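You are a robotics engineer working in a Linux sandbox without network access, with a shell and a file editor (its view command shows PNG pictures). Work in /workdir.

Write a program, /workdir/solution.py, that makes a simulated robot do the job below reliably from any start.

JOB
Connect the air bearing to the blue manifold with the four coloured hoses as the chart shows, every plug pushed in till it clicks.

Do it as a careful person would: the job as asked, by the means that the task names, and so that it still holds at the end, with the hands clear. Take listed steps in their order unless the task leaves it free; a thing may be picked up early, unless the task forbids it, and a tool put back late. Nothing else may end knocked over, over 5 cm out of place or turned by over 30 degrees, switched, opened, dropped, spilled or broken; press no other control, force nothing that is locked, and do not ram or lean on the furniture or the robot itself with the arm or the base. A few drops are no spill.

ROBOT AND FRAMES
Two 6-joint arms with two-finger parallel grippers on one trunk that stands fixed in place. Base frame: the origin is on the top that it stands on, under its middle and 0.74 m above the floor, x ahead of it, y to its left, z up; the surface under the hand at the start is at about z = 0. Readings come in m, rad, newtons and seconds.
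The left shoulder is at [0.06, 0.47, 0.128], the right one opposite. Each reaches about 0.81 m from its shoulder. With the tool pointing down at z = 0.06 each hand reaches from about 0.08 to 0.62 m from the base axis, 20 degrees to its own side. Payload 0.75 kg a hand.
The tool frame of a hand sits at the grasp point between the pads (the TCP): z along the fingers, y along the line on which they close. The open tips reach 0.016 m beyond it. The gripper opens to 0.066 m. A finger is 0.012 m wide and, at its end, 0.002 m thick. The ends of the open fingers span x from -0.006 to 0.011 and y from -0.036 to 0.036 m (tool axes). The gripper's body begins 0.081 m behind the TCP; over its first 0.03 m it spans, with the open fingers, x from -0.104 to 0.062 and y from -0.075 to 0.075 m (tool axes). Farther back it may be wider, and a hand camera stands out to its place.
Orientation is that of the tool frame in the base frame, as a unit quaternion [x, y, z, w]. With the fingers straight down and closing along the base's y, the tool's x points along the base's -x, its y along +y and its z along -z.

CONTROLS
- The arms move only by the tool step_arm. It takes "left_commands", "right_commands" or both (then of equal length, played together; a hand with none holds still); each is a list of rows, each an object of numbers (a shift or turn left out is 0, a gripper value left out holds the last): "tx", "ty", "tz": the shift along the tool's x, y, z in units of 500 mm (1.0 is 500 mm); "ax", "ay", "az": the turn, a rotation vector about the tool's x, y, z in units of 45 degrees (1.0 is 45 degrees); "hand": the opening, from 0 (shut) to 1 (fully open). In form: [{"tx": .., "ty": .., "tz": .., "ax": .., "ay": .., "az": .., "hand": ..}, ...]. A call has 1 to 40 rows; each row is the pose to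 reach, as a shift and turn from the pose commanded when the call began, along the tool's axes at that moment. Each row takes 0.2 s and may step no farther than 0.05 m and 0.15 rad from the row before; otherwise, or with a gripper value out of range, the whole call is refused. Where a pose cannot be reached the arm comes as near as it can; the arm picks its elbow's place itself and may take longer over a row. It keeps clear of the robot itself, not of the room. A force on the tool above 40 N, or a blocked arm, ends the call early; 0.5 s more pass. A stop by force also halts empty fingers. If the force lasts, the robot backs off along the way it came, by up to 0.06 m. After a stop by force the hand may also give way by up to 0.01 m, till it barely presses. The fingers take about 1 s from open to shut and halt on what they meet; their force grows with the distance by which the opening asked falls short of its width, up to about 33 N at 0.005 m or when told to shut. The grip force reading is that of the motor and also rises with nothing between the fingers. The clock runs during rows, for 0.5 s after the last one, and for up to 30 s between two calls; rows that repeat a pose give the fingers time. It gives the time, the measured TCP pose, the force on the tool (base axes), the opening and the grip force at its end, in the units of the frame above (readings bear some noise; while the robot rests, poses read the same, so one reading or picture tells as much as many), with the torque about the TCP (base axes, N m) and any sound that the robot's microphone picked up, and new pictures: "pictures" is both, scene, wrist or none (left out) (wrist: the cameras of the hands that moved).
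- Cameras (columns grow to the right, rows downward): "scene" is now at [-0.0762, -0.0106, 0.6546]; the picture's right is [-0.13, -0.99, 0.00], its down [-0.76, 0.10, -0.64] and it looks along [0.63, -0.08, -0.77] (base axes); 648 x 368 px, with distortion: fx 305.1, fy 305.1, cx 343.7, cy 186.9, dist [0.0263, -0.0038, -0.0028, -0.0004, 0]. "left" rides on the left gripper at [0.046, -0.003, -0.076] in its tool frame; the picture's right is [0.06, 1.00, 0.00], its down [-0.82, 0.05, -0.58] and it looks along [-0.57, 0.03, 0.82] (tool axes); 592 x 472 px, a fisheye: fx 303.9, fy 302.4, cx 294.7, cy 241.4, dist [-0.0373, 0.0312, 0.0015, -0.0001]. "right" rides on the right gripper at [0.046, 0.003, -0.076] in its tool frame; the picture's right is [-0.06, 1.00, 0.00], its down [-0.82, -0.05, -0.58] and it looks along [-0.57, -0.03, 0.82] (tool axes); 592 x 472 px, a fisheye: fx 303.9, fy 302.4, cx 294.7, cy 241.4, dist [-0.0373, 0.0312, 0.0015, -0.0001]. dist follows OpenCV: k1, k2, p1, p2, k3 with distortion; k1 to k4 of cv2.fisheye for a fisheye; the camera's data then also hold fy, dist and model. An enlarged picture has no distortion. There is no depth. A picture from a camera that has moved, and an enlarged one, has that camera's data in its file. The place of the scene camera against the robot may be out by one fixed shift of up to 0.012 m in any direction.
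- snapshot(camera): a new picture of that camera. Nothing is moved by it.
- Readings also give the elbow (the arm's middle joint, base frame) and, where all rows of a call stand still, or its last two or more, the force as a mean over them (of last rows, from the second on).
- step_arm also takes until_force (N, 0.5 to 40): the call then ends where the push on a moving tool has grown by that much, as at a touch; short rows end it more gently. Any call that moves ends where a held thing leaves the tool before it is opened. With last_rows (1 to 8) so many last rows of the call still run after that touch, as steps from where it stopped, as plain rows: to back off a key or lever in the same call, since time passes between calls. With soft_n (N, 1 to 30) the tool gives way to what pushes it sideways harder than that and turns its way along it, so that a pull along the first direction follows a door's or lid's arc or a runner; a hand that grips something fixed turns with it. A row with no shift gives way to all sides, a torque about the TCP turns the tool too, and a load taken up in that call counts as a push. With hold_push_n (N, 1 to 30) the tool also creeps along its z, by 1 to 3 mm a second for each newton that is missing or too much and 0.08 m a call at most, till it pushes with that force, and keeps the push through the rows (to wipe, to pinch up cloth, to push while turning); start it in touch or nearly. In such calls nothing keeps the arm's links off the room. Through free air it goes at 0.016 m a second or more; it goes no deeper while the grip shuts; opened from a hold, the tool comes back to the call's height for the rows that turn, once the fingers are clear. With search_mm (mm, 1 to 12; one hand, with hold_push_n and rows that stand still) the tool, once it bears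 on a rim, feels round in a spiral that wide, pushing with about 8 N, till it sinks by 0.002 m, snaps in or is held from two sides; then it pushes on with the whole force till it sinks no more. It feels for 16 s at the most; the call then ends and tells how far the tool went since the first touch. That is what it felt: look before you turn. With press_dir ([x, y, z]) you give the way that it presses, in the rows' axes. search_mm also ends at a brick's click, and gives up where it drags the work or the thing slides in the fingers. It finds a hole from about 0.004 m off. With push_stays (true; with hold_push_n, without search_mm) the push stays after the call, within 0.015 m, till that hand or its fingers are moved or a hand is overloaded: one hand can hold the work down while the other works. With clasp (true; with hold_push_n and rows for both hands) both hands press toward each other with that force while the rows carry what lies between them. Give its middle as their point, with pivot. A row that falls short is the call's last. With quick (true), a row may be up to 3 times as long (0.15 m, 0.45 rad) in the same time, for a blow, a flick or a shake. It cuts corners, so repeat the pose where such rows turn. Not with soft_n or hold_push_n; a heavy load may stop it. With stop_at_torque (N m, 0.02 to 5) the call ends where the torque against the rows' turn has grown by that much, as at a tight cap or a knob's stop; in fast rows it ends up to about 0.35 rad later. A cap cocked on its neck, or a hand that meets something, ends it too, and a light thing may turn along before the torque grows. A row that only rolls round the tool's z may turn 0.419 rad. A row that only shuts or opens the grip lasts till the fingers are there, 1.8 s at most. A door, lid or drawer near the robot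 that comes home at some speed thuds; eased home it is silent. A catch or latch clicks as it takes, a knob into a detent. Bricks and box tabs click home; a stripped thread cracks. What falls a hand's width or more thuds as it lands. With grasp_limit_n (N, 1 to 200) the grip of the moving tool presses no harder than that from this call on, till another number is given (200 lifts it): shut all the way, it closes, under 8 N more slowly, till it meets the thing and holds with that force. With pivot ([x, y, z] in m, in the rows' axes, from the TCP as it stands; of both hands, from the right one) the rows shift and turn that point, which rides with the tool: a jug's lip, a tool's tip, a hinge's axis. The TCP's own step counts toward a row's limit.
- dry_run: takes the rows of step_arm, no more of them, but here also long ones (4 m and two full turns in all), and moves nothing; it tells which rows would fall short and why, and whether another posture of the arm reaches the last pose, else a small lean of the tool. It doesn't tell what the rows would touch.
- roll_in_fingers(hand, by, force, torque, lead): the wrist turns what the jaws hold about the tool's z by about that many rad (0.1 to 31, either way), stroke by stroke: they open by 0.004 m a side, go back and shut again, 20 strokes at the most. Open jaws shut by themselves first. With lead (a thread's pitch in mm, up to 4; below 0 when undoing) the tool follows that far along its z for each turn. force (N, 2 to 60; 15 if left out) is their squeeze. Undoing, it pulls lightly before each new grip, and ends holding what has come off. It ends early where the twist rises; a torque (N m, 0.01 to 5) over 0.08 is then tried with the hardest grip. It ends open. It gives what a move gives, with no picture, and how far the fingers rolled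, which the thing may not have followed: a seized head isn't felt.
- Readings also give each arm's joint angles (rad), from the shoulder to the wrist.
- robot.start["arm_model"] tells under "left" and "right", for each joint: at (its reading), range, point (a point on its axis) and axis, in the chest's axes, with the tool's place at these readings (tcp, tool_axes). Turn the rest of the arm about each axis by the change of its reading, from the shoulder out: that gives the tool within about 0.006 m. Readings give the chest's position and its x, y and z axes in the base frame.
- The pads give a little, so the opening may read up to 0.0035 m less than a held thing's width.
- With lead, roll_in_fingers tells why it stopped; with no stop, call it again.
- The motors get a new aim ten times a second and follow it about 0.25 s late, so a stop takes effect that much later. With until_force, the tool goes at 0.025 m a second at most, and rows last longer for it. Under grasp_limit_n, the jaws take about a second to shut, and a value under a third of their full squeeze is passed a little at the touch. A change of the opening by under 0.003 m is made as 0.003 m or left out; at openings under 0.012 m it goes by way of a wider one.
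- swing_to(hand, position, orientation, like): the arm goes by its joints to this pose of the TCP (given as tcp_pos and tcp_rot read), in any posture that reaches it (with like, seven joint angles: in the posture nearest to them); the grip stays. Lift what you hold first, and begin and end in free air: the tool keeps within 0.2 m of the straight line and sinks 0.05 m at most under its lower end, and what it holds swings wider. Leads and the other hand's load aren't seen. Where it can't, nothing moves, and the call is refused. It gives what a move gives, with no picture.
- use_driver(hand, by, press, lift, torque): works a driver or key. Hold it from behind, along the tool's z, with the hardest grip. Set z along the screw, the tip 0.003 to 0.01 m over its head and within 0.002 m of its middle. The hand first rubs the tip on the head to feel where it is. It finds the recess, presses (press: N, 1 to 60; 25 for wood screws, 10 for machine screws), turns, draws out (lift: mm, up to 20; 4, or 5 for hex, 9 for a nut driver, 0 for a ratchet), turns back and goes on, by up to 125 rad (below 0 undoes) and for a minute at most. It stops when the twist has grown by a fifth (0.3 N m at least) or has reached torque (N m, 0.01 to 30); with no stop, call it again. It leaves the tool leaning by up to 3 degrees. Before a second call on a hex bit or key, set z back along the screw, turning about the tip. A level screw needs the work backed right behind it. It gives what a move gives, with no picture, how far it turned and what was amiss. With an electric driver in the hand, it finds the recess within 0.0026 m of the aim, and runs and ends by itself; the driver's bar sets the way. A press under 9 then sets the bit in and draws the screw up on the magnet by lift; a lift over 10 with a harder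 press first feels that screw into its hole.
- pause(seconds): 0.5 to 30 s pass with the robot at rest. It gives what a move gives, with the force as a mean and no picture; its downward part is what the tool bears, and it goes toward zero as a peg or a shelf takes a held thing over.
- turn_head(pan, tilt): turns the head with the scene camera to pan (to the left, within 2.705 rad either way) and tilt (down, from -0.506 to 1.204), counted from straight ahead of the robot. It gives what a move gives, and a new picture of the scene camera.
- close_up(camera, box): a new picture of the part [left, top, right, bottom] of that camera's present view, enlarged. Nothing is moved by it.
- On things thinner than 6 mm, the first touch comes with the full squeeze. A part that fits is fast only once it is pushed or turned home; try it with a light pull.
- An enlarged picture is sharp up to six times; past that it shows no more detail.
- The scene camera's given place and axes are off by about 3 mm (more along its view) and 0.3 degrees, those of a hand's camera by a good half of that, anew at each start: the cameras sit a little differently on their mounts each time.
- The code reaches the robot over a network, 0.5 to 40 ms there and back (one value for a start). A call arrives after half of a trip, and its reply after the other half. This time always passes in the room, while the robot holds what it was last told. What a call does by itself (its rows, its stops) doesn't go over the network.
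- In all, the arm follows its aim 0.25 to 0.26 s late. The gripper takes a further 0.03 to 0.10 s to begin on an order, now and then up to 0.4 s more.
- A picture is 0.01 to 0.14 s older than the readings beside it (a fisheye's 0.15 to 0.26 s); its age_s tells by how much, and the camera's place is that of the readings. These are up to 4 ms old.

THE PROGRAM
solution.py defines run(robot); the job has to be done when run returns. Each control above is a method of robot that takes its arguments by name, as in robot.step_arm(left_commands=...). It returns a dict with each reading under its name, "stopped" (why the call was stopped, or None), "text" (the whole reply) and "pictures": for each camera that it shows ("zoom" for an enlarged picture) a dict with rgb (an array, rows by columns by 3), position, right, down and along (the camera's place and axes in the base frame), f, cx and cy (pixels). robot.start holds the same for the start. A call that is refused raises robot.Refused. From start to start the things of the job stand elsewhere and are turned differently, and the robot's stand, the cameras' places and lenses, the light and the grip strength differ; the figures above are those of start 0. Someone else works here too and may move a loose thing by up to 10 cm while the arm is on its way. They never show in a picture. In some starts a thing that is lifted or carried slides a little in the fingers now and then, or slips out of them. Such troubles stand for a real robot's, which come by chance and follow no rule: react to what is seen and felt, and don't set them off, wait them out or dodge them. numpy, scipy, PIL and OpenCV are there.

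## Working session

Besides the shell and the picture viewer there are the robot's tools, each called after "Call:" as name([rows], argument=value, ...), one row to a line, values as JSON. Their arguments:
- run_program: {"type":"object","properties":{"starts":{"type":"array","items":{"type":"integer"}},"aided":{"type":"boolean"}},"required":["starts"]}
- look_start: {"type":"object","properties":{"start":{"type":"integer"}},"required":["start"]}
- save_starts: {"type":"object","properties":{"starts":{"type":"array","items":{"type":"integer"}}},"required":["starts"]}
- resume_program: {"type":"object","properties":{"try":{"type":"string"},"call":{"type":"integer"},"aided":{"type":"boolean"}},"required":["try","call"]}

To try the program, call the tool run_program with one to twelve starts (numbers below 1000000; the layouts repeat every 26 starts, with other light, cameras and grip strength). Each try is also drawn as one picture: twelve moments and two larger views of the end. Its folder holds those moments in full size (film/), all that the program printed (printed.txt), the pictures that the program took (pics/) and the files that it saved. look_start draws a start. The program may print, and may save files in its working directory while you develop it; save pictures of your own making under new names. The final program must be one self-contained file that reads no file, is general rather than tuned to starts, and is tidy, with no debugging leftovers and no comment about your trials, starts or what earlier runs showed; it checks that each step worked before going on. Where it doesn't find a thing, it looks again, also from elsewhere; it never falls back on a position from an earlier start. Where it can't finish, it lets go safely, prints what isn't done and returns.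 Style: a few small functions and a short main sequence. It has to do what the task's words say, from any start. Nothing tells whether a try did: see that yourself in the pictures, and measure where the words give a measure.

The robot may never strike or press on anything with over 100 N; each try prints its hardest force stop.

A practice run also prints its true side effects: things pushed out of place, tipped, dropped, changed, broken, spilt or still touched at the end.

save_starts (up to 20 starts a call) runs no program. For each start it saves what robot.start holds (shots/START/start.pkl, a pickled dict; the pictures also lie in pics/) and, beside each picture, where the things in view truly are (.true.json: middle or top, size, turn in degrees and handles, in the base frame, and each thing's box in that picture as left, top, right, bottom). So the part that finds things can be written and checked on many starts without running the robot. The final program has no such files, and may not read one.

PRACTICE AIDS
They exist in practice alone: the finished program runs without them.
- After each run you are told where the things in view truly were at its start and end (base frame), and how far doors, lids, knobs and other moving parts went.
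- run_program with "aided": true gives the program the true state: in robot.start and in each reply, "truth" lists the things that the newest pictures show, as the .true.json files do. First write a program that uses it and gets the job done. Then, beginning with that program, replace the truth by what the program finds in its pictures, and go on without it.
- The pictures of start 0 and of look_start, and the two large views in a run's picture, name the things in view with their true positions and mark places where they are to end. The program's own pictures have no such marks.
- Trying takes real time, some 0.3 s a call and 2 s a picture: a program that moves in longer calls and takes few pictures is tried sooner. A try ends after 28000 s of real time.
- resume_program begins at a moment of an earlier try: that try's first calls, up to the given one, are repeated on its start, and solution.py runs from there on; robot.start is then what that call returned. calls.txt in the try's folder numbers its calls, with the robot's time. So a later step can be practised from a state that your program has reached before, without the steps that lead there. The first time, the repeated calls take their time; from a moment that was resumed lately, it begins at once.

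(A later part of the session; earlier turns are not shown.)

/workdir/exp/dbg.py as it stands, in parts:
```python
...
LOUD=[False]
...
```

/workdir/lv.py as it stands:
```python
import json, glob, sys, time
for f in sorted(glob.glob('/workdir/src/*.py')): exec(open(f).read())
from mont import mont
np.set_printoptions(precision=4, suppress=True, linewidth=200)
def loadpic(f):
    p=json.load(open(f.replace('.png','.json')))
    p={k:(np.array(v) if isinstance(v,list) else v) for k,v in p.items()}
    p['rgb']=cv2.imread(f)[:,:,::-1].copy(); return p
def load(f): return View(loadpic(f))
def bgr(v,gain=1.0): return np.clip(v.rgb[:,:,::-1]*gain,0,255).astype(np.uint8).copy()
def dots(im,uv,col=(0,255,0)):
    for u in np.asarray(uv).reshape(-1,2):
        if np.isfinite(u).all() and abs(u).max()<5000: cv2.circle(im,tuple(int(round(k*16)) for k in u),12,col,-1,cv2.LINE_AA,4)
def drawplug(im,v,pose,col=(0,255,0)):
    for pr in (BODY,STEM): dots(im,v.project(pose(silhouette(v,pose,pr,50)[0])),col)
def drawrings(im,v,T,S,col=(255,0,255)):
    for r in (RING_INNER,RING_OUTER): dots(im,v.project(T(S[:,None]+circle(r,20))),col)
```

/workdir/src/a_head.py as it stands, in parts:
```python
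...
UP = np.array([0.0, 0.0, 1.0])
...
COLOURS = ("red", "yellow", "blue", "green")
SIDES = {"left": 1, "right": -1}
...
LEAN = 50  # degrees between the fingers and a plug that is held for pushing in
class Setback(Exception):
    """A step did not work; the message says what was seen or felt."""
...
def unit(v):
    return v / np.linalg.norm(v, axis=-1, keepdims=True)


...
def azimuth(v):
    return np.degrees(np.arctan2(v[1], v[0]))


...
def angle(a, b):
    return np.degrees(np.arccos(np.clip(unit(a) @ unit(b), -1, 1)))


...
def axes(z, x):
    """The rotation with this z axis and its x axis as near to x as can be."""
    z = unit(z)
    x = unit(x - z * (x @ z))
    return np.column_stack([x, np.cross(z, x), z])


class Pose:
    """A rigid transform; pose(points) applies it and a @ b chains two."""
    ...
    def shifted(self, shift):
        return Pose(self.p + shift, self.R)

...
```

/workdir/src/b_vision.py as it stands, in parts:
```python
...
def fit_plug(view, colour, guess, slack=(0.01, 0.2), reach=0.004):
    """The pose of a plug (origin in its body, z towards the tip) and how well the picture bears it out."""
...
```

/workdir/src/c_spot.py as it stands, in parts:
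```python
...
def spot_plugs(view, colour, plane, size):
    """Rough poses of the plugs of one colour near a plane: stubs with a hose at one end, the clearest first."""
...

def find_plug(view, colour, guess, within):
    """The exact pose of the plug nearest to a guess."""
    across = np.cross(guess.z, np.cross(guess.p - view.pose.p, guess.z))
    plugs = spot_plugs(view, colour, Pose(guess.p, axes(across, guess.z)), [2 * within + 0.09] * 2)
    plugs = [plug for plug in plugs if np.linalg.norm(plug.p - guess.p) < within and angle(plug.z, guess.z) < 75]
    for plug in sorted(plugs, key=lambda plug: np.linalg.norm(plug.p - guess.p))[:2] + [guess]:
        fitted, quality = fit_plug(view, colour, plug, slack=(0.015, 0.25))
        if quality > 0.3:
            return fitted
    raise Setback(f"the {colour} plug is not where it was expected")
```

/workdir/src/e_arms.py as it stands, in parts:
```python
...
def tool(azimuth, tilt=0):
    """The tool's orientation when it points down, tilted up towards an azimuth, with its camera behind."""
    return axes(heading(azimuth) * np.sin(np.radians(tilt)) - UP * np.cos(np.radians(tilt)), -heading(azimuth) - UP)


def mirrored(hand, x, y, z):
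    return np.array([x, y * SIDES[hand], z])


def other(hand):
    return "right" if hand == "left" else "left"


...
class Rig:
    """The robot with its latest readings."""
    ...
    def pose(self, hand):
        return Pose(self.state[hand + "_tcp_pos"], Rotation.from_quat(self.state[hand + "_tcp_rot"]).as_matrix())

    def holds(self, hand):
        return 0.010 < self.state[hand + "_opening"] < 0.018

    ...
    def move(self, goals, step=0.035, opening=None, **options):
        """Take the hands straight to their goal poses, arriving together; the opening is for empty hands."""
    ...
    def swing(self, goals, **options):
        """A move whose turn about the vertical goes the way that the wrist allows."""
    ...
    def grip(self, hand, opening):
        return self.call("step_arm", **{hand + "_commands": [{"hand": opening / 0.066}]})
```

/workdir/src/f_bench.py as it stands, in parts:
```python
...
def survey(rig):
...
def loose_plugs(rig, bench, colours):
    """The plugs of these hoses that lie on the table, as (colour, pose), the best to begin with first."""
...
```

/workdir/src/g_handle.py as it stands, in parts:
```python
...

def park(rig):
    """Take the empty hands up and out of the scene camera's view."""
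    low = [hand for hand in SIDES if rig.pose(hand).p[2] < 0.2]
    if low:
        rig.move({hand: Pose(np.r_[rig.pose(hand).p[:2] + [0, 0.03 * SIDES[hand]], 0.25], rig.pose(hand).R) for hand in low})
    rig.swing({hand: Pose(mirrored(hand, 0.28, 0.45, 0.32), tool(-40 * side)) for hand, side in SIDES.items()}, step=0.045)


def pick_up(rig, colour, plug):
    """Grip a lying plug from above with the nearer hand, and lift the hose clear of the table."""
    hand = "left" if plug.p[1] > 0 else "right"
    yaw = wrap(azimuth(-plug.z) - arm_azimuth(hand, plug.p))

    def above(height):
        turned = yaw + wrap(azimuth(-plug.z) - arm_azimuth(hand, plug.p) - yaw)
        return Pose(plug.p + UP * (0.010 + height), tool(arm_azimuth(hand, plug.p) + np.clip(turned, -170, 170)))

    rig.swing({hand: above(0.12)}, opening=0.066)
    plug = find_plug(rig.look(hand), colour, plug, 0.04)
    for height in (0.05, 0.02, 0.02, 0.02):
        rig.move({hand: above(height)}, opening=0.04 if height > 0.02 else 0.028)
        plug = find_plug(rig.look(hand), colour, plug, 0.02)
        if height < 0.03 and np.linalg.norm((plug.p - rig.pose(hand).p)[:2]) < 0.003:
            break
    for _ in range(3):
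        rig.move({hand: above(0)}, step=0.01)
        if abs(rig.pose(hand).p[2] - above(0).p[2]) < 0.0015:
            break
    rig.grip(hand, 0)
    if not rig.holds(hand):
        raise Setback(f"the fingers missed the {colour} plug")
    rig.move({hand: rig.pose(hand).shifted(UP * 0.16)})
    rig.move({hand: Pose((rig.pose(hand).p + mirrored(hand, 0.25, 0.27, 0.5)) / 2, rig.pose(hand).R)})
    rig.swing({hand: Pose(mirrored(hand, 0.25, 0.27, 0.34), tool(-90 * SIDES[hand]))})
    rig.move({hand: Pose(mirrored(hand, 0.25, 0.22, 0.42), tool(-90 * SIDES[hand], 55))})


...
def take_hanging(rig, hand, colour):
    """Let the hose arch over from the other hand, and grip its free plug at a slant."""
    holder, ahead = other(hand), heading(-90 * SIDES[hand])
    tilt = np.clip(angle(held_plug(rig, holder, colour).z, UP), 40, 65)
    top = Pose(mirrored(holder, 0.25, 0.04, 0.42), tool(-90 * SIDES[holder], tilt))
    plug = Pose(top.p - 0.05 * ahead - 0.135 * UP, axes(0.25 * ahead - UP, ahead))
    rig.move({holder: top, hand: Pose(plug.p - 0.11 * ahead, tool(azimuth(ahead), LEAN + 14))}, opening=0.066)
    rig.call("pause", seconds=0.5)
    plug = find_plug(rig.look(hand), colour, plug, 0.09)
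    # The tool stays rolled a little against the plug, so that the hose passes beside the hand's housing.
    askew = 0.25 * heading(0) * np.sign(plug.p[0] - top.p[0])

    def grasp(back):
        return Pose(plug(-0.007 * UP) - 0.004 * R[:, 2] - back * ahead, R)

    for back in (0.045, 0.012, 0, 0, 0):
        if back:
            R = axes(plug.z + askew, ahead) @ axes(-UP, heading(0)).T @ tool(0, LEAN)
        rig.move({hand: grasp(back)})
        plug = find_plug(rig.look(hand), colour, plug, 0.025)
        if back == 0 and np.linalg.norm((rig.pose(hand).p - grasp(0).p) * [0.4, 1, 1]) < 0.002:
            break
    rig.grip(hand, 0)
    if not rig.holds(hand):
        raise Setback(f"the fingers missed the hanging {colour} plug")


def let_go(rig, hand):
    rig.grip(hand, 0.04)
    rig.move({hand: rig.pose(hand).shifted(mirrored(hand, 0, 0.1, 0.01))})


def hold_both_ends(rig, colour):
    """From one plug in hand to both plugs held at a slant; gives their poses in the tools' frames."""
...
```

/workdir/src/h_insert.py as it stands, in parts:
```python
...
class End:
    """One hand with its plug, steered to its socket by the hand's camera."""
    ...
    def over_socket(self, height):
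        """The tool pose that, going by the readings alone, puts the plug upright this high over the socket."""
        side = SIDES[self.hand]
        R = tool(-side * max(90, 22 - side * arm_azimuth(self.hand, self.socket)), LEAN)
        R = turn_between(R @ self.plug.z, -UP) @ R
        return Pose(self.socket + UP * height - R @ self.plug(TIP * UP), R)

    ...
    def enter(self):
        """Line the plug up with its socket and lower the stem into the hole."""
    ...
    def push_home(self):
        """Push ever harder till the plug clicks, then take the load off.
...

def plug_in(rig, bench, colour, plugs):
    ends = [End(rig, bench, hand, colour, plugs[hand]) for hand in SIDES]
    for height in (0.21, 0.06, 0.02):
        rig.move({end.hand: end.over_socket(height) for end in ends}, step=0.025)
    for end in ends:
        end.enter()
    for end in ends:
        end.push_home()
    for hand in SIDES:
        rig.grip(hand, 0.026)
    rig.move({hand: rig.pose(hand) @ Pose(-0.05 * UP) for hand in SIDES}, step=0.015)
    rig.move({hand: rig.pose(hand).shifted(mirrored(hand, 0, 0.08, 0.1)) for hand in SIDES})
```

Call:
run_program(starts=[3,2])

```text
start 3: the program ran to its end; ended at 156 s after 137 calls; force stops 0; side effects: ab yellow a is still touched; picture: runs/023_start3/film.png
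truly, at the start (base frame, m): blue test hose middle [0.378, 0.299, 0.004]; blue hose plug middle [0.334, 0.213, 0.008], turned 160.0 degrees; blue hose plug middle [0.398, 0.204, 0.008], turned 171.0 degrees; yellow test hose middle [0.287, -0.353, 0.004]; yellow hose plug middle [0.256, -0.262, 0.008], turned 177.0 degrees; yellow hose plug middle [0.32, -0.262, 0.008], turned 4.0 degrees; red test hose middle [0.182, 0.305, 0.004]; red hose plug middle [0.203, 0.21, 0.008], turned 33.0 degrees; red hose plug middle [0.257, 0.244, 0.008], turned -150.0 degrees; green test hose middle [0.416, -0.349, 0.004]; green hose plug middle [0.367, -0.266, 0.008], turned -173.0 degrees; green hose plug middle [0.43, -0.254, 0.008], turned -176.0 degrees; hose chart middle [0.58, 0.006, 0.133], turned -85.0 degrees
truly, at the end (base frame, m): blue test hose middle [0.378, 0.299, 0.004]; blue hose plug middle [0.334, 0.213, 0.008], turned 160.0 degrees; blue hose plug middle [0.398, 0.204, 0.008], turned 171.0 degrees; yellow test hose middle [0.204, 0.048, 0.39]; yellow hose plug middle [0.247, -0.03, 0.402], turned 91.0 degrees; yellow hose plug middle [0.194, 0.02, 0.261], turned 37.0 degrees; red test hose middle [0.332, 0.02, 0.131]; red hose plug middle [0.383, -0.035, 0.046], turned 41.0 degrees; red hose plug middle [0.299, 0.085, 0.046], turned 54.0 degrees; green test hose middle [0.416, -0.349, 0.004]; green hose plug middle [0.367, -0.266, 0.008], turned -173.0 degrees; green hose plug middle [0.43, -0.254, 0.008], turned -176.0 degrees; hose chart middle [0.58, 0.006, 0.133], turned -85.0 degrees
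SETBACK the yellow plug is not where it was expected

start 2: the program ran to its end; ended at 33 s after 28 calls; force stops 0; side effects: ab red b is still touched; picture: runs/023_start2/film.png
truly, at the start (base frame, m): blue test hose middle [0.482, 0.216, 0.004]; blue hose plug middle [0.439, 0.129, 0.008], turned 160.0 degrees; blue hose plug middle [0.503, 0.121, 0.008], turned 172.0 degrees; yellow test hose middle [0.29, -0.441, 0.004]; yellow hose plug middle [0.221, -0.373, 0.008], turned -157.0 degrees; yellow hose plug middle [0.279, -0.345, 0.008], turned 31.0 degrees; red test hose middle [0.25, 0.221, 0.004]; red hose plug middle [0.234, 0.126, 0.008], turned 10.0 degrees; red hose plug middle [0.297, 0.136, 0.008], turned -172.0 degrees; green test hose middle [0.376, -0.436, 0.004]; green hose plug middle [0.352, -0.342, 0.008], turned 171.0 degrees; green hose plug middle [0.416, -0.347, 0.008], turned 168.0 degrees; hose chart middle [0.64, -0.221, 0.133], turned -89.0 degrees
truly, at the end (base frame, m): blue test hose middle [0.482, 0.216, 0.004]; blue hose plug middle [0.439, 0.129, 0.008], turned 160.0 degrees; blue hose plug middle [0.503, 0.121, 0.008], turned 172.0 degrees; yellow test hose middle [0.29, -0.441, 0.004]; yellow hose plug middle [0.221, -0.373, 0.008], turned -157.0 degrees; yellow hose plug middle [0.279, -0.345, 0.008], turned 31.0 degrees; red test hose middle [0.275, -0.057, 0.383]; red hose plug middle [0.293, -0.048, 0.248], turned 23.0 degrees; red hose plug middle [0.248, 0.034, 0.395], turned 93.0 degrees; green test hose middle [0.376, -0.436, 0.004]; green hose plug middle [0.352, -0.342, 0.008], turned 171.0 degrees; hose chart middle [0.64, -0.221, 0.133], turned -89.0 degrees
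SETBACK the red plug is not where it was expected
```

```bash
cd /workdir; ls -la --time-style=full-iso runs/023*/log.txt runs/023*/solution.py
```

```text
-rw-r--r-- 1 agent agent  2615 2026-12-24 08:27:55.036808508 +0000 runs/023_start2/log.txt
-rw-r--r-- 1 agent agent 37942 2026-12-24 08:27:22.225955146 +0000 runs/023_start2/solution.py
-rw-r--r-- 1 agent agent 16771 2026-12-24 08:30:22.656814735 +0000 runs/023_start3/log.txt
-rw-r--r-- 1 agent agent 37942 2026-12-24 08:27:23.334988609 +0000 runs/023_start3/solution.py
```

```bash
cd /workdir && cut -c1-170 runs/023_start2/log.txt | tail -14; echo; grep -n -A40 "===== yellow" runs/023_start3/log.txt | cut -c1-170; grep "held_plug\|snap" runs/023_start3/log.txt | cut -c1-150; ls runs/023_start2/pics | tail -8;  ls runs/023_start3/pics | tail -12
```

```text
t=14.9 l [0.295 0.138 0.021] err [ 1.9 -0.2  0.8] 0.1° F [1.4, -1.2, 4.0] op 0.0279 q [0.   0.97 2.7 ]
    grip left 0.0146 32.8
t=17.8 l [0.294 0.14  0.168] err [  0.1   1.8 -12.8] 1.6° F [0.9, 0.7, -5.9] op 0.0146 q [0.   1.45 2.71]
t=19.7 l [0.271 0.205 0.336] err [-1.4  0.3  2.1] 0.3° F [-0.6, 0.9, -7.0] op 0.0146 q [0.   1.96 2.66]
t=23.1 l [0.261 0.237 0.342] err [ 0.5 -1.   3.6] 0.4° F [6.7, -9.2, 8.6] op 0.0146 q [0.   1.94 0.94]
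t=26.4 l [0.25  0.271 0.341] err [-0.1  0.9  0.5] 0.6° F [6.1, -5.8, 9.1] op 0.0146 q [ 0.    1.92 -0.76]
t=28.7 l [0.251 0.223 0.42 ] err [ 0.6  2.7 -0.2] 0.4° F [6.0, -3.0, 7.2] op 0.0146 q [ 0.85  1.48 -1.02]
    fit_plug [0.249 0.211 0.414] [ 0.021 -0.038 -0.999] q 0.52
    fit_plug [0.249 0.216 0.415] [-0.021  0.642 -0.767] q 0.73
    held_plug left p [-0.4 -1.6  8.1] z [ 0.997 -0.019 -0.079] lean 95 above -0.4 ok False
t=31.9 l [0.248 0.041 0.419] err [-2.2  1.2 -0.9] 0.5° F [-5.0, 8.8, -7.6] op 0.0144 q [ 0.76  0.93 -0.84]
t=31.9 r [ 0.25  -0.12   0.287] err [ 0.1 -0.5  2.2] 1.1° F [0.5, 0.9, 4.7] op 0.0659 q [ 1.11  0.83 -1.41]
    fit_plug [ 0.25  -0.002  0.285] [-0.071  0.313 -0.947] q 0.29
SETBACK the red plug is not where it was expected

182:===== yellow
183-t=128.9 r [ 0.267 -0.362  0.278] err [-0.1 -1.7  7.9] 1.0° F [0.0, 0.1, 4.7] op 0.0659 q [-0.01  1.73  0.88]
184-t=131.6 r [ 0.256 -0.271  0.137] err [ 2.1 -0.8 -1. ] 0.4° F [0.5, 0.0, 5.9] op 0.0659 q [-0.    1.24  2.36]
185-    fit_plug [ 0.247 -0.253  0.004] [0.099 0.994 0.05 ] q 0.55
186-t=133.1 r [ 0.245 -0.253  0.065] err [-1.3  0.4  0.3] 0.4° F [1.0, 0.6, 5.7] op 0.04 q [-0.    0.98  2.54]
187-    fit_plug [ 0.248 -0.259  0.006] [0.104 0.994 0.045] q 0.60
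188-t=134.2 r [ 0.248 -0.258  0.035] err [-0.5  1.5 -0.7] 0.2° F [0.8, 1.1, 5.1] op 0.028 q [0.   0.87 2.52]
189-    fit_plug [ 0.251 -0.261  0.008] [0.112 0.993 0.037] q 0.50
190-t=135.3 r [ 0.25  -0.261  0.035] err [-0.3 -0.5 -3.3] 0.3° F [2.1, 2.3, -1.9] op 0.028 q [0.   0.87 2.52]
191-    fit_plug [ 0.251 -0.261  0.008] [0.11  0.993 0.03 ] q 0.63
192-t=136.6 r [ 0.252 -0.26   0.023] err [0.9 0.9 5.2] 0.4° F [0.1, 0.8, 5.0] op 0.028 q [0.   0.82 2.52]
193-t=137.5 r [ 0.252 -0.261  0.018] err [ 0.7 -0.2 -0.4] 0.6° F [2.0, 3.3, 8.9] op 0.0281 q [0.01 0.79 2.49]
194-    grip right 0.0146 31.9
195-t=140.4 r [ 0.248 -0.266  0.169] err [ 1.7 -5.7 -8.9] 1.5° F [-0.5, 0.6, -6.9] op 0.0146 q [0.   1.37 2.5 ]
196-t=142.1 r [ 0.248 -0.269  0.337] err [-1.3 -0.5  3. ] 0.9° F [-5.6, -5.3, -9.3] op 0.0146 q [0.   1.92 2.5 ]
197-t=145.6 r [ 0.248 -0.268  0.339] err [-0.6  0.8  0.5] 0.4° F [-2.4, -2.6, -3.8] op 0.0146 q [0.   1.93 0.88]
198-t=148.9 r [ 0.251 -0.27   0.34 ] err [0.6 0.2 0.2] 0.3° F [-1.9, -2.2, -2.9] op 0.0146 q [-0.    1.93 -0.76]
199-t=151.2 r [ 0.253 -0.221  0.42 ] err [ 2.5 -0.6 -0.2] 0.3° F [7.5, 3.5, 6.9] op 0.0146 q [ 0.86  1.47 -1.03]
200-    fit_plug [ 0.252 -0.211  0.415] [ 0.014  0.008 -1.   ] q 0.42
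201-    fit_plug [ 0.251 -0.215  0.416] [-0.019 -0.594 -0.804] q 0.62
202-    held_plug right p [-0.1  1.   7.4] z [ 0.999  0.02  -0.025] lean 91 above -0.1 ok False
203-t=154.4 r [ 0.247 -0.041  0.418] err [-3.4 -1.2 -1.8] 0.8° F [-5.1, -8.1, -7.6] op 0.0146 q [ 0.75  0.93 -0.83]
204-t=154.4 l [0.253 0.121 0.283] err [ 2.8  1.3 -1.7] 0.6° F [0.2, 2.0, 3.2] op 0.0658 q [ 1.12  0.83 -1.43]
205-    fit_plug [0.25  0.01  0.285] [ 0.    -0.243 -0.97 ] q 0.00
206-SETBACK the yellow plug is not where it was expected
    held_plug left p [-2.  -0.2  9. ] z [ 1.    -0.014 -0.025] lean 91 above -2.0 ok False
    held_plug left p [-1.6 -0.1  9.5] z [ 0.999 -0.01  -0.036] lean 92 above -1.6 ok False
    held_plug right p [7.6 1.4 6. ] z [0.784 0.027 0.62 ] lean 52 above 9.7 ok True
    held_plug right p [7.4 1.1 6.4] z [0.787 0.025 0.616] lean 52 above 9.4 ok True
    held_plug left p [ 6.1 -0.6  6. ] z [0.771 0.07  0.633] lean 51 above 7.9 ok True
    held_plug right p [7.3 1.4 5.8] z [0.78  0.022 0.626] lean 51 above 9.3 ok True
   >> step_arm ['heard: snap']
   >> step_arm ['heard: snap']
    held_plug right p [-0.1  1.   7.4] z [ 0.999  0.02  -0.025] lean 91 above -0.1 ok False
027_zoom.json
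027_zoom.png
030_right.json
030_right.png
031_scene.json
031_scene.png
032_zoom.json
032_zoom.png
141_right.json
141_right.png
143_right.json
143_right.png
154_zoom.json
154_zoom.png
157_left.json
157_left.png
158_scene.json
158_scene.png
159_zoom.json
159_zoom.png
```

```bash
cd /workdir && cat mont.py; python3 - <<'E'
from lv import *
a=[cv2.imread(f) for f in ('runs/023_start2/pics/030_right.png','runs/023_start3/pics/157_left.png')]
b=[cv2.imread(f) for f in ('runs/023_start2/pics/031_scene.png','runs/023_start3/pics/158_scene.png')]
b=[x[:,28:620] for x in b]
cv2.imwrite('tmp/m.png',np.clip(np.vstack([np.hstack(a),np.hstack(b)])*1.3,0,255).astype(np.uint8))
E
```

```text
import cv2, numpy as np, sys
def mont(ims, cols, out, scale=1.0, labels=None):
    ims=[cv2.resize(i,None,fx=scale,fy=scale,interpolation=cv2.INTER_AREA if scale<1 else cv2.INTER_CUBIC) if scale!=1 else i.copy() for i in ims]
    ims=[i if i.ndim==3 else cv2.cvtColor(i,cv2.COLOR_GRAY2BGR) for i in ims]
    h=max(i.shape[0] for i in ims); w=max(i.shape[1] for i in ims)
    rows=(len(ims)+cols-1)//cols
    M=np.zeros((rows*h,cols*w,3),np.uint8)
    for k,i in enumerate(ims):
        if labels is not None: cv2.putText(i,str(labels[k]),(3,14),0,0.5,(0,255,255),1)
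        M[k//cols*h:k//cols*h+i.shape[0],k%cols*w:k%cols*w+i.shape[1]]=i
    cv2.imwrite(out,M)
if __name__=='__main__':
    out,cols,scale=sys.argv[1],int(sys.argv[2]),float(sys.argv[3])
    fs=sys.argv[4:]
    mont([cv2.imread(f) for f in fs],cols,out,scale,[f.split('/')[-1][:-4] for f in fs])
```

View /workdir/tmp/m.png

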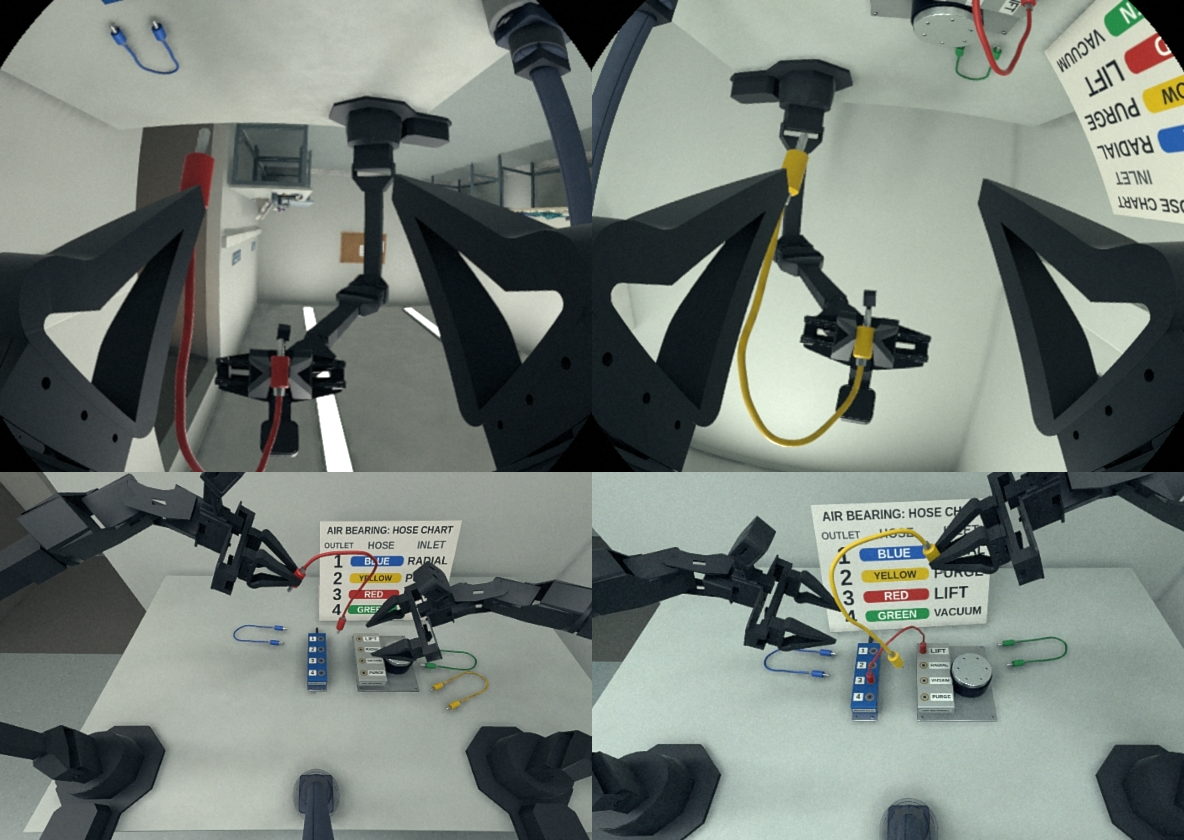

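```bash
cd /workdir && python3 - <<'E'
p='src/c_spot.py'; s=open(p).read()
old=s[s.index('def find_plug'):]
new='''def find_plug(view, colour, guess, within):
    """The exact pose of the plug nearest to a guess."""
    sight = unit(guess.p - view.pose.p)
    facing = axes(np.cross(guess.z, np.cross(sight, guess.z)), guess.z)
    for deeper in (0, -0.5, 0.5):
        plugs = spot_plugs(view, colour, Pose(guess.p + deeper * within * sight, facing), [2 * within + 0.09] * 2)
        plugs = [plug for plug in plugs if np.linalg.norm(plug.p - guess.p) < 1.1 * within and angle(plug.z, guess.z) < 75]
        plugs.sort(key=lambda plug: np.linalg.norm(plug.p - guess.p))
        for plug in plugs[:2] + [guess] * (within < 0.03 and not deeper):
            fitted, quality = fit_plug(view, colour, plug, slack=(0.015, 0.25))
            if quality > 0.33:
                return fitted
    raise Setback(f"the {colour} plug is not where it was expected")
'''
s=s.replace(old,new); open(p,'w').write(s)

p='src/e_arms.py'; s=open(p).read()
s=s.replace("return 0.010 < self.state","return 0.003 < self.state")
open(p,'w').write(s)

p='src/g_handle.py'; s=open(p).read()
old=s[s.index('def park'):s.index('def pick_up')]
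new='''def rise(rig, height):
    """Lift the hands that are lower than this straight up."""
    low = {hand: rig.pose(hand) for hand in SIDES if rig.pose(hand).p[2] < height - 0.02}
    if low:
        rig.move({hand: pose.shifted(UP * (height - pose.p[2])) for hand, pose in low.items()}, step=0.025)


def park(rig):
    """Take the empty hands up and out of the scene camera's view."""
    rise(rig, 0.19)
    rig.swing({hand: Pose(mirrored(hand, 0.28, 0.45, 0.32), tool(-40 * side)) for hand, side in SIDES.items()}, step=0.045)


'''
s=s.replace(old,new)
s=s.replace('''    rig.grip(hand, 0)
    if not rig.holds(hand):
        raise Setback(f"the fingers missed the {colour} plug")
''','''    take_hold(rig, hand, colour)
''')
s=s.replace('''    rig.grip(hand, 0)
    if not rig.holds(hand):
        raise Setback(f"the fingers missed the hanging {colour} plug")
''','''    take_hold(rig, hand, colour)
''')
s=s.replace('''def pick_up(''','''def take_hold(rig, hand, colour):
    rig.grip(hand, 0)
    if not 0.012 < rig.state[hand + "_opening"] < 0.017:
        rig.grip(hand, 0.03)
        raise Setback(f"the fingers missed the {colour} plug")


def pick_up(''')
s=s.replace('''    plug = Pose(top.p - 0.05 * ahead - 0.135 * UP, axes(0.25 * ahead - UP, ahead))
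    rig.move({holder: top, hand: Pose(plug.p - 0.11 * ahead, tool(azimuth(ahead), LEAN + 14))}, opening=0.066)
''','''    plug = Pose(top.p - 0.055 * ahead - 0.135 * UP, axes(0.25 * ahead - UP, ahead))
    lookout = plug.p - 0.125 * ahead + 0.01 * UP + np.random.uniform(-0.015, 0.015, 3)
    rig.move({holder: top, hand: Pose(lookout, tool(azimuth(ahead), 78))}, opening=0.066)
''')
s+='''

def put_down(rig, bench):
    """Lay whatever the hands still hold on a free part of the table."""
    rise(rig, 0.3)
    for hand, side in SIDES.items():
        if rig.holds(hand) and rig.holds(other(hand)):
            let_go(rig, hand)
        elif rig.holds(hand):
            place = max((mirrored(hand, x, y, 0.04) for x, y in ((0.3, 0.3), (0.18, 0.22))), key=bench.room)
            rig.swing({hand: Pose(place + [0, 0, 0.3], tool(-90 * side, 20))})
            rig.move({hand: Pose(place, tool(-90 * side))})
            rig.grip(hand, 0.04)
'''
open(p,'w').write(s)

p='src/h_insert.py'; s=open(p).read()
old=s[s.index('def plug_in'):]
new='''def plug_in(rig, bench, colour, plugs):
    """Set both plugs into their sockets, then push them home one by one and let go."""
    ends = [End(rig, bench, hand, colour, plugs[hand]) for hand in SIDES]
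    for height in (0.21, 0.06, 0.02):
        rig.move({end.hand: end.over_socket(height) for end in ends}, step=0.025)
    for end in ends:
        end.enter()
    for end in ends:
        end.push_home()
    for hand in SIDES:
        rig.grip(hand, 0.026)
    rig.move({hand: rig.pose(hand) @ Pose(-0.05 * UP) for hand in SIDES}, step=0.015)
    rig.move({hand: rig.pose(hand).shifted(mirrored(hand, 0, 0.08, 0.1)) for hand in SIDES})
'''
s=s.replace(old,new); open(p,'w').write(s)
E
cat > src/i_main.py <<'E'


# ---------------------------------------------------------------- the job

def connect(rig, bench, colour):
    """From one plug in hand to a hose that is home at both ends."""
    for _ in range(6):
        try:
            return plug_in(rig, bench, colour, hold_both_ends(rig, colour))
        except Setback as setback:
            if not any(map(rig.holds, SIDES)):
                raise
            print(f"Trying again: {setback}.")
            rise(rig, 0.28)
    raise Setback(f"the {colour} hose does not go in")


def run(robot):
    rig, todo = Rig(robot), list(COLOURS)
    try:
        park(rig)
        bench = survey(rig)
        for setbacks in range(8):
            try:
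                while todo:
                    colour, plug = choose_plug(rig, bench, todo, setbacks)
                    pick_up(rig, colour, plug)
                    connect(rig, bench, colour)
                    todo.remove(colour)
                    park(rig)
                return
            except Setback as setback:
                print(f"Starting over: {setback}.")
                put_down(rig, bench)
                park(rig)
    except (Setback, robot.Refused) as reason:
        print(f"Giving up: {reason}.")
    print("Not connected:", ", ".join(todo))
E
cat >> src/f_bench.py <<'E'


def choose_plug(rig, bench, colours, setbacks):
    plugs = loose_plugs(rig, bench, colours)
    if not plugs:
        raise Setback("no loose plug is in view")
    return plugs[setbacks % min(len(plugs), 2)]
E
cat >> exp/dbg.py <<'E'
_print=print
def print(*a):
    _print(*a)
    if a and isinstance(a[0],str) and a[0].startswith(('Trying','Starting','Giving','Not conn','Looking')) and not LOUD[0]: _b.print(f't={_T[0]:.0f}',*a)
_T=[0]
_call2=Rig.call
def _c(self,*a,**k):
    r=_call2(self,*a,**k); _T[0]=self.state['time_s']; return r
Rig.call=_c
_pu=pick_up
def pick_up(rig,colour,plug):
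    print('=====',colour); return _pu(rig,colour,plug)
E
./mk.sh
```

```text
(no output)
```

Call:
run_program(starts=[3,2,4,6])

```text
start 3: the program ran to its end; ended at 121 s after 111 calls; force stops 2, the hardest at 40 N; side effects: ab red a is still touched; ab red b is still touched; ab red a does not stay where it was left; picture: runs/024_start3/film.png
truly, at the start (base frame, m): blue test hose middle [0.378, 0.299, 0.004]; blue hose plug middle [0.334, 0.213, 0.008], turned 160.0 degrees; blue hose plug middle [0.398, 0.204, 0.008], turned 171.0 degrees; yellow test hose middle [0.287, -0.353, 0.004]; yellow hose plug middle [0.256, -0.262, 0.008], turned 177.0 degrees; yellow hose plug middle [0.32, -0.262, 0.008], turned 4.0 degrees; red test hose middle [0.182, 0.305, 0.004]; red hose plug middle [0.203, 0.21, 0.008], turned 33.0 degrees; red hose plug middle [0.257, 0.244, 0.008], turned -150.0 degrees; green test hose middle [0.416, -0.349, 0.004]; green hose plug middle [0.367, -0.266, 0.008], turned -173.0 degrees; green hose plug middle [0.43, -0.254, 0.008], turned -176.0 degrees; hose chart middle [0.58, 0.006, 0.133], turned -85.0 degrees
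truly, at the end (base frame, m): blue test hose middle [0.378, 0.299, 0.004]; blue hose plug middle [0.334, 0.213, 0.008], turned 160.0 degrees; blue hose plug middle [0.398, 0.204, 0.008], turned 171.0 degrees; yellow test hose middle [0.287, -0.353, 0.004]; yellow hose plug middle [0.256, -0.262, 0.008], turned 177.0 degrees; yellow hose plug middle [0.32, -0.262, 0.008], turned 4.0 degrees; red test hose middle [0.335, 0.027, 0.146]; red hose plug middle [0.382, -0.035, 0.074], turned 46.0 degrees; red hose plug middle [0.301, 0.085, 0.048], turned 58.0 degrees; green test hose middle [0.416, -0.349, 0.004]; green hose plug middle [0.367, -0.266, 0.008], turned -173.0 degrees; green hose plug middle [0.43, -0.254, 0.008], turned -176.0 degrees; hose chart middle [0.58, 0.006, 0.133], turned -85.0 degrees
t=119 Trying again: the red plug did not click.
t=120 Starting over: a move was stopped (stopped in row 3 (left hand): the force on the tool passed its limit at 40 N (the readings are from after the stop); the commanded pose is now the measured one).
t=121 Giving up: a move was stopped (stopped in row 4 (left hand): the force on the tool passed its limit at 40 N (the readings are from after the stop); the commanded pose is now the measured one).
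t=121 Not connected: red, yellow, blue, green

start 2: the program ran to its end; ended at 111 s after 110 calls; force stops 2, the hardest at 40 N; side effects: ab red a is still touched; ab red b is still touched; ab red b does not stay where it was left; picture: runs/024_start2/film.png
truly, at the start (base frame, m): blue test hose middle [0.482, 0.216, 0.004]; blue hose plug middle [0.439, 0.129, 0.008], turned 160.0 degrees; blue hose plug middle [0.503, 0.121, 0.008], turned 172.0 degrees; yellow test hose middle [0.29, -0.441, 0.004]; yellow hose plug middle [0.221, -0.373, 0.008], turned -157.0 degrees; yellow hose plug middle [0.279, -0.345, 0.008], turned 31.0 degrees; red test hose middle [0.25, 0.221, 0.004]; red hose plug middle [0.234, 0.126, 0.008], turned 10.0 degrees; red hose plug middle [0.297, 0.136, 0.008], turned -172.0 degrees; green test hose middle [0.376, -0.436, 0.004]; green hose plug middle [0.352, -0.342, 0.008], turned 171.0 degrees; green hose plug middle [0.416, -0.347, 0.008], turned 168.0 degrees; hose chart middle [0.64, -0.221, 0.133], turned -89.0 degrees
truly, at the end (base frame, m): blue test hose middle [0.482, 0.216, 0.004]; blue hose plug middle [0.439, 0.129, 0.008], turned 160.0 degrees; blue hose plug middle [0.503, 0.121, 0.008], turned 172.0 degrees; yellow test hose middle [0.29, -0.441, 0.004]; yellow hose plug middle [0.221, -0.373, 0.008], turned -157.0 degrees; yellow hose plug middle [0.279, -0.345, 0.008], turned 31.0 degrees; red test hose middle [0.386, -0.094, 0.156]; red hose plug middle [0.433, -0.136, 0.052], turned 30.0 degrees; red hose plug middle [0.342, -0.02, 0.094], turned 36.0 degrees; green test hose middle [0.376, -0.436, 0.004]; green hose plug middle [0.352, -0.342, 0.008], turned 171.0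 degrees; green hose plug middle [0.416, -0.347, 0.008], turned 168.0 degrees; hose chart middle [0.64, -0.221, 0.133], turned -89.0 degrees
t=109 Trying again: the red plug did not click.
t=110 Starting over: a move was stopped (stopped in row 4 (right hand): the force on the tool passed its limit at 40 N (the readings are from after the stop); the commanded pose is now the measured one).
t=111 Giving up: a move was stopped (stopped in row 4 (right hand): the force on the tool passed its limit at 40 N (the readings are from after the stop); the commanded pose is now the measured one).
t=111 Not connected: red, yellow, blue, green

start 4: the program ran to its end; ended at 440 s after 423 calls; force stops 3, the hardest at 42 N; side effects: ab green a is still touched; ab green b is still touched; picture: runs/024_start4/film.png
truly, at the start (base frame, m): blue test hose middle [0.457, 0.324, 0.004]; blue hose plug middle [0.436, 0.23, 0.008], turned 174.0 degrees; blue hose plug middle [0.5, 0.237, 0.008], turned -175.0 degrees; yellow test hose middle [0.278, -0.213, 0.004]; yellow hose plug middle [0.199, -0.157, 0.008], turned -148.0 degrees; yellow hose plug middle [0.25, -0.12, 0.008], turned 8.0 degrees; red test hose middle [0.234, 0.327, 0.004]; red hose plug middle [0.161, 0.265, 0.008], turned -30.0 degrees; red hose plug middle [0.216, 0.232, 0.008], turned 148.0 degrees; green test hose middle [0.499, -0.292, 0.004]; green hose plug middle [0.424, -0.231, 0.008], turned -152.0 degrees; green hose plug middle [0.478, -0.198, 0.008], turned -155.0 degrees; hose chart middle [0.65, 0.021, 0.133], turned -86.0 degrees
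truly, at the end (base frame, m): blue test hose middle [0.412, 0.073, 0.133]; blue hose plug middle [0.391, 0.015, 0.046], turned 35.0 degrees; blue hose plug middle [0.433, 0.135, 0.046], turned 42.0 degrees; yellow test hose middle [0.28, -0.209, 0.004]; yellow hose plug middle [0.215, -0.144, 0.008], turned 27.0 degrees; yellow hose plug middle [0.25, -0.12, 0.008], turned 16.0 degrees; red test hose middle [0.382, 0.071, 0.131]; red hose plug middle [0.433, 0.015, 0.046], turned 28.0 degrees; red hose plug middle [0.349, 0.135, 0.046], turned 46.0 degrees; green test hose middle [0.343, 0.066, 0.166]; green hose plug middle [0.348, 0.014, 0.052], turned 38.0 degrees; green hose plug middle [0.297, 0.129, 0.119], turned 38.0 degrees; hose chart middle [0.65, 0.021, 0.133], turned -86.0 degrees
t=222 Trying again: the blue plug did not click.
t=224 Starting over: a move was stopped (stopped in row 4 (left hand): the force on the tool passed its limit at 40 N (the readings are from after the stop); the commanded pose is now the measured one).
t=438 Trying again: the green plug did not click.
t=439 Starting over: a move was stopped (stopped in row 4 (right hand): the force on the tool passed its limit at 42 N (the readings are from after the stop); the commanded pose is now the measured one).
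t=440 Giving up: a move was stopped (stopped in row 4 (right hand): the force on the tool passed its limit at 40 N (the readings are from after the stop); the commanded pose is now the measured one).
t=440 Not connected: yellow, green

start 6: the program ran to its end; ended at 92 s after 90 calls; force stops 2, the hardest at 40 N; side effects: ab red a is still touched; ab red b is still touched; picture: runs/024_start6/film.png
truly, at the start (base frame, m): blue test hose middle [0.324, 0.336, 0.004]; blue hose plug middle [0.33, 0.239, 0.008], turned -170.0 degrees; blue hose plug middle [0.389, 0.264, 0.008], turned -158.0 degrees; yellow test hose middle [0.123, -0.248, 0.004]; yellow hose plug middle [0.129, -0.152, 0.008], turned 154.0 degrees; yellow hose plug middle [0.189, -0.176, 0.008], turned -19.0 degrees; red test hose middle [0.133, 0.291, 0.004]; red hose plug middle [0.137, 0.194, 0.008], turned 22.0 degrees; red hose plug middle [0.196, 0.218, 0.008], turned -160.0 degrees; green test hose middle [0.435, -0.363, 0.004]; green hose plug middle [0.422, -0.267, 0.008], turned 165.0 degrees; green hose plug middle [0.485, -0.28, 0.008], turned 162.0 degrees; hose chart middle [0.568, 0.005, 0.133], turned -83.0 degrees
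truly, at the end (base frame, m): blue test hose middle [0.324, 0.336, 0.004]; blue hose plug middle [0.33, 0.239, 0.008], turned -170.0 degrees; blue hose plug middle [0.389, 0.264, 0.008], turned -158.0 degrees; yellow test hose middle [0.123, -0.248, 0.004]; yellow hose plug middle [0.129, -0.152, 0.008], turned 154.0 degrees; yellow hose plug middle [0.189, -0.176, 0.008], turned -19.0 degrees; red test hose middle [0.339, 0.021, 0.138]; red hose plug middle [0.383, -0.037, 0.053], turned 45.0 degrees; red hose plug middle [0.301, 0.086, 0.054], turned 59.0 degrees; green test hose middle [0.435, -0.363, 0.004]; green hose plug middle [0.422, -0.267, 0.008], turned 165.0 degrees; green hose plug middle [0.485, -0.28, 0.008], turned 162.0 degrees; hose chart middle [0.568, 0.005, 0.133], turned -83.0 degrees
t=90 Trying again: the red plug did not click.
t=91 Starting over: a move was stopped (stopped in row 4 (left hand): the force on the tool passed its limit at 40 N (the readings are from after the stop); the commanded pose is now the measured one).
t=92 Giving up: a move was stopped (stopped in row 4 (left hand): the force on the tool passed its limit at 40 N (the readings are from after the stop); the commanded pose is now the measured one).
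t=92 Not connected: red, yellow, blue, green
```

```bash
cd /workdir; ls -la --time-style=full-iso runs/024*/log.txt runs/024*/solution.py
```

```text
-rw-r--r-- 1 agent agent 13919 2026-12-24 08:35:50.742638315 +0000 runs/024_start2/log.txt
-rw-r--r-- 1 agent agent 40277 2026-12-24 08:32:38.844365129 +0000 runs/024_start2/solution.py
-rw-r--r-- 1 agent agent 14680 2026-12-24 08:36:05.092516339 +0000 runs/024_start3/log.txt
-rw-r--r-- 1 agent agent 40277 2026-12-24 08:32:41.169971512 +0000 runs/024_start3/solution.py
-rw-r--r-- 1 agent agent 62881 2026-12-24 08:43:11.306872461 +0000 runs/024_start4/log.txt
-rw-r--r-- 1 agent agent 40277 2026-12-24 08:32:41.036229397 +0000 runs/024_start4/solution.py
-rw-r--r-- 1 agent agent 11528 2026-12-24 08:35:26.299806192 +0000 runs/024_start6/log.txt
-rw-r--r-- 1 agent agent 40277 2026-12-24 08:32:41.398226066 +0000 runs/024_start6/solution.py
```

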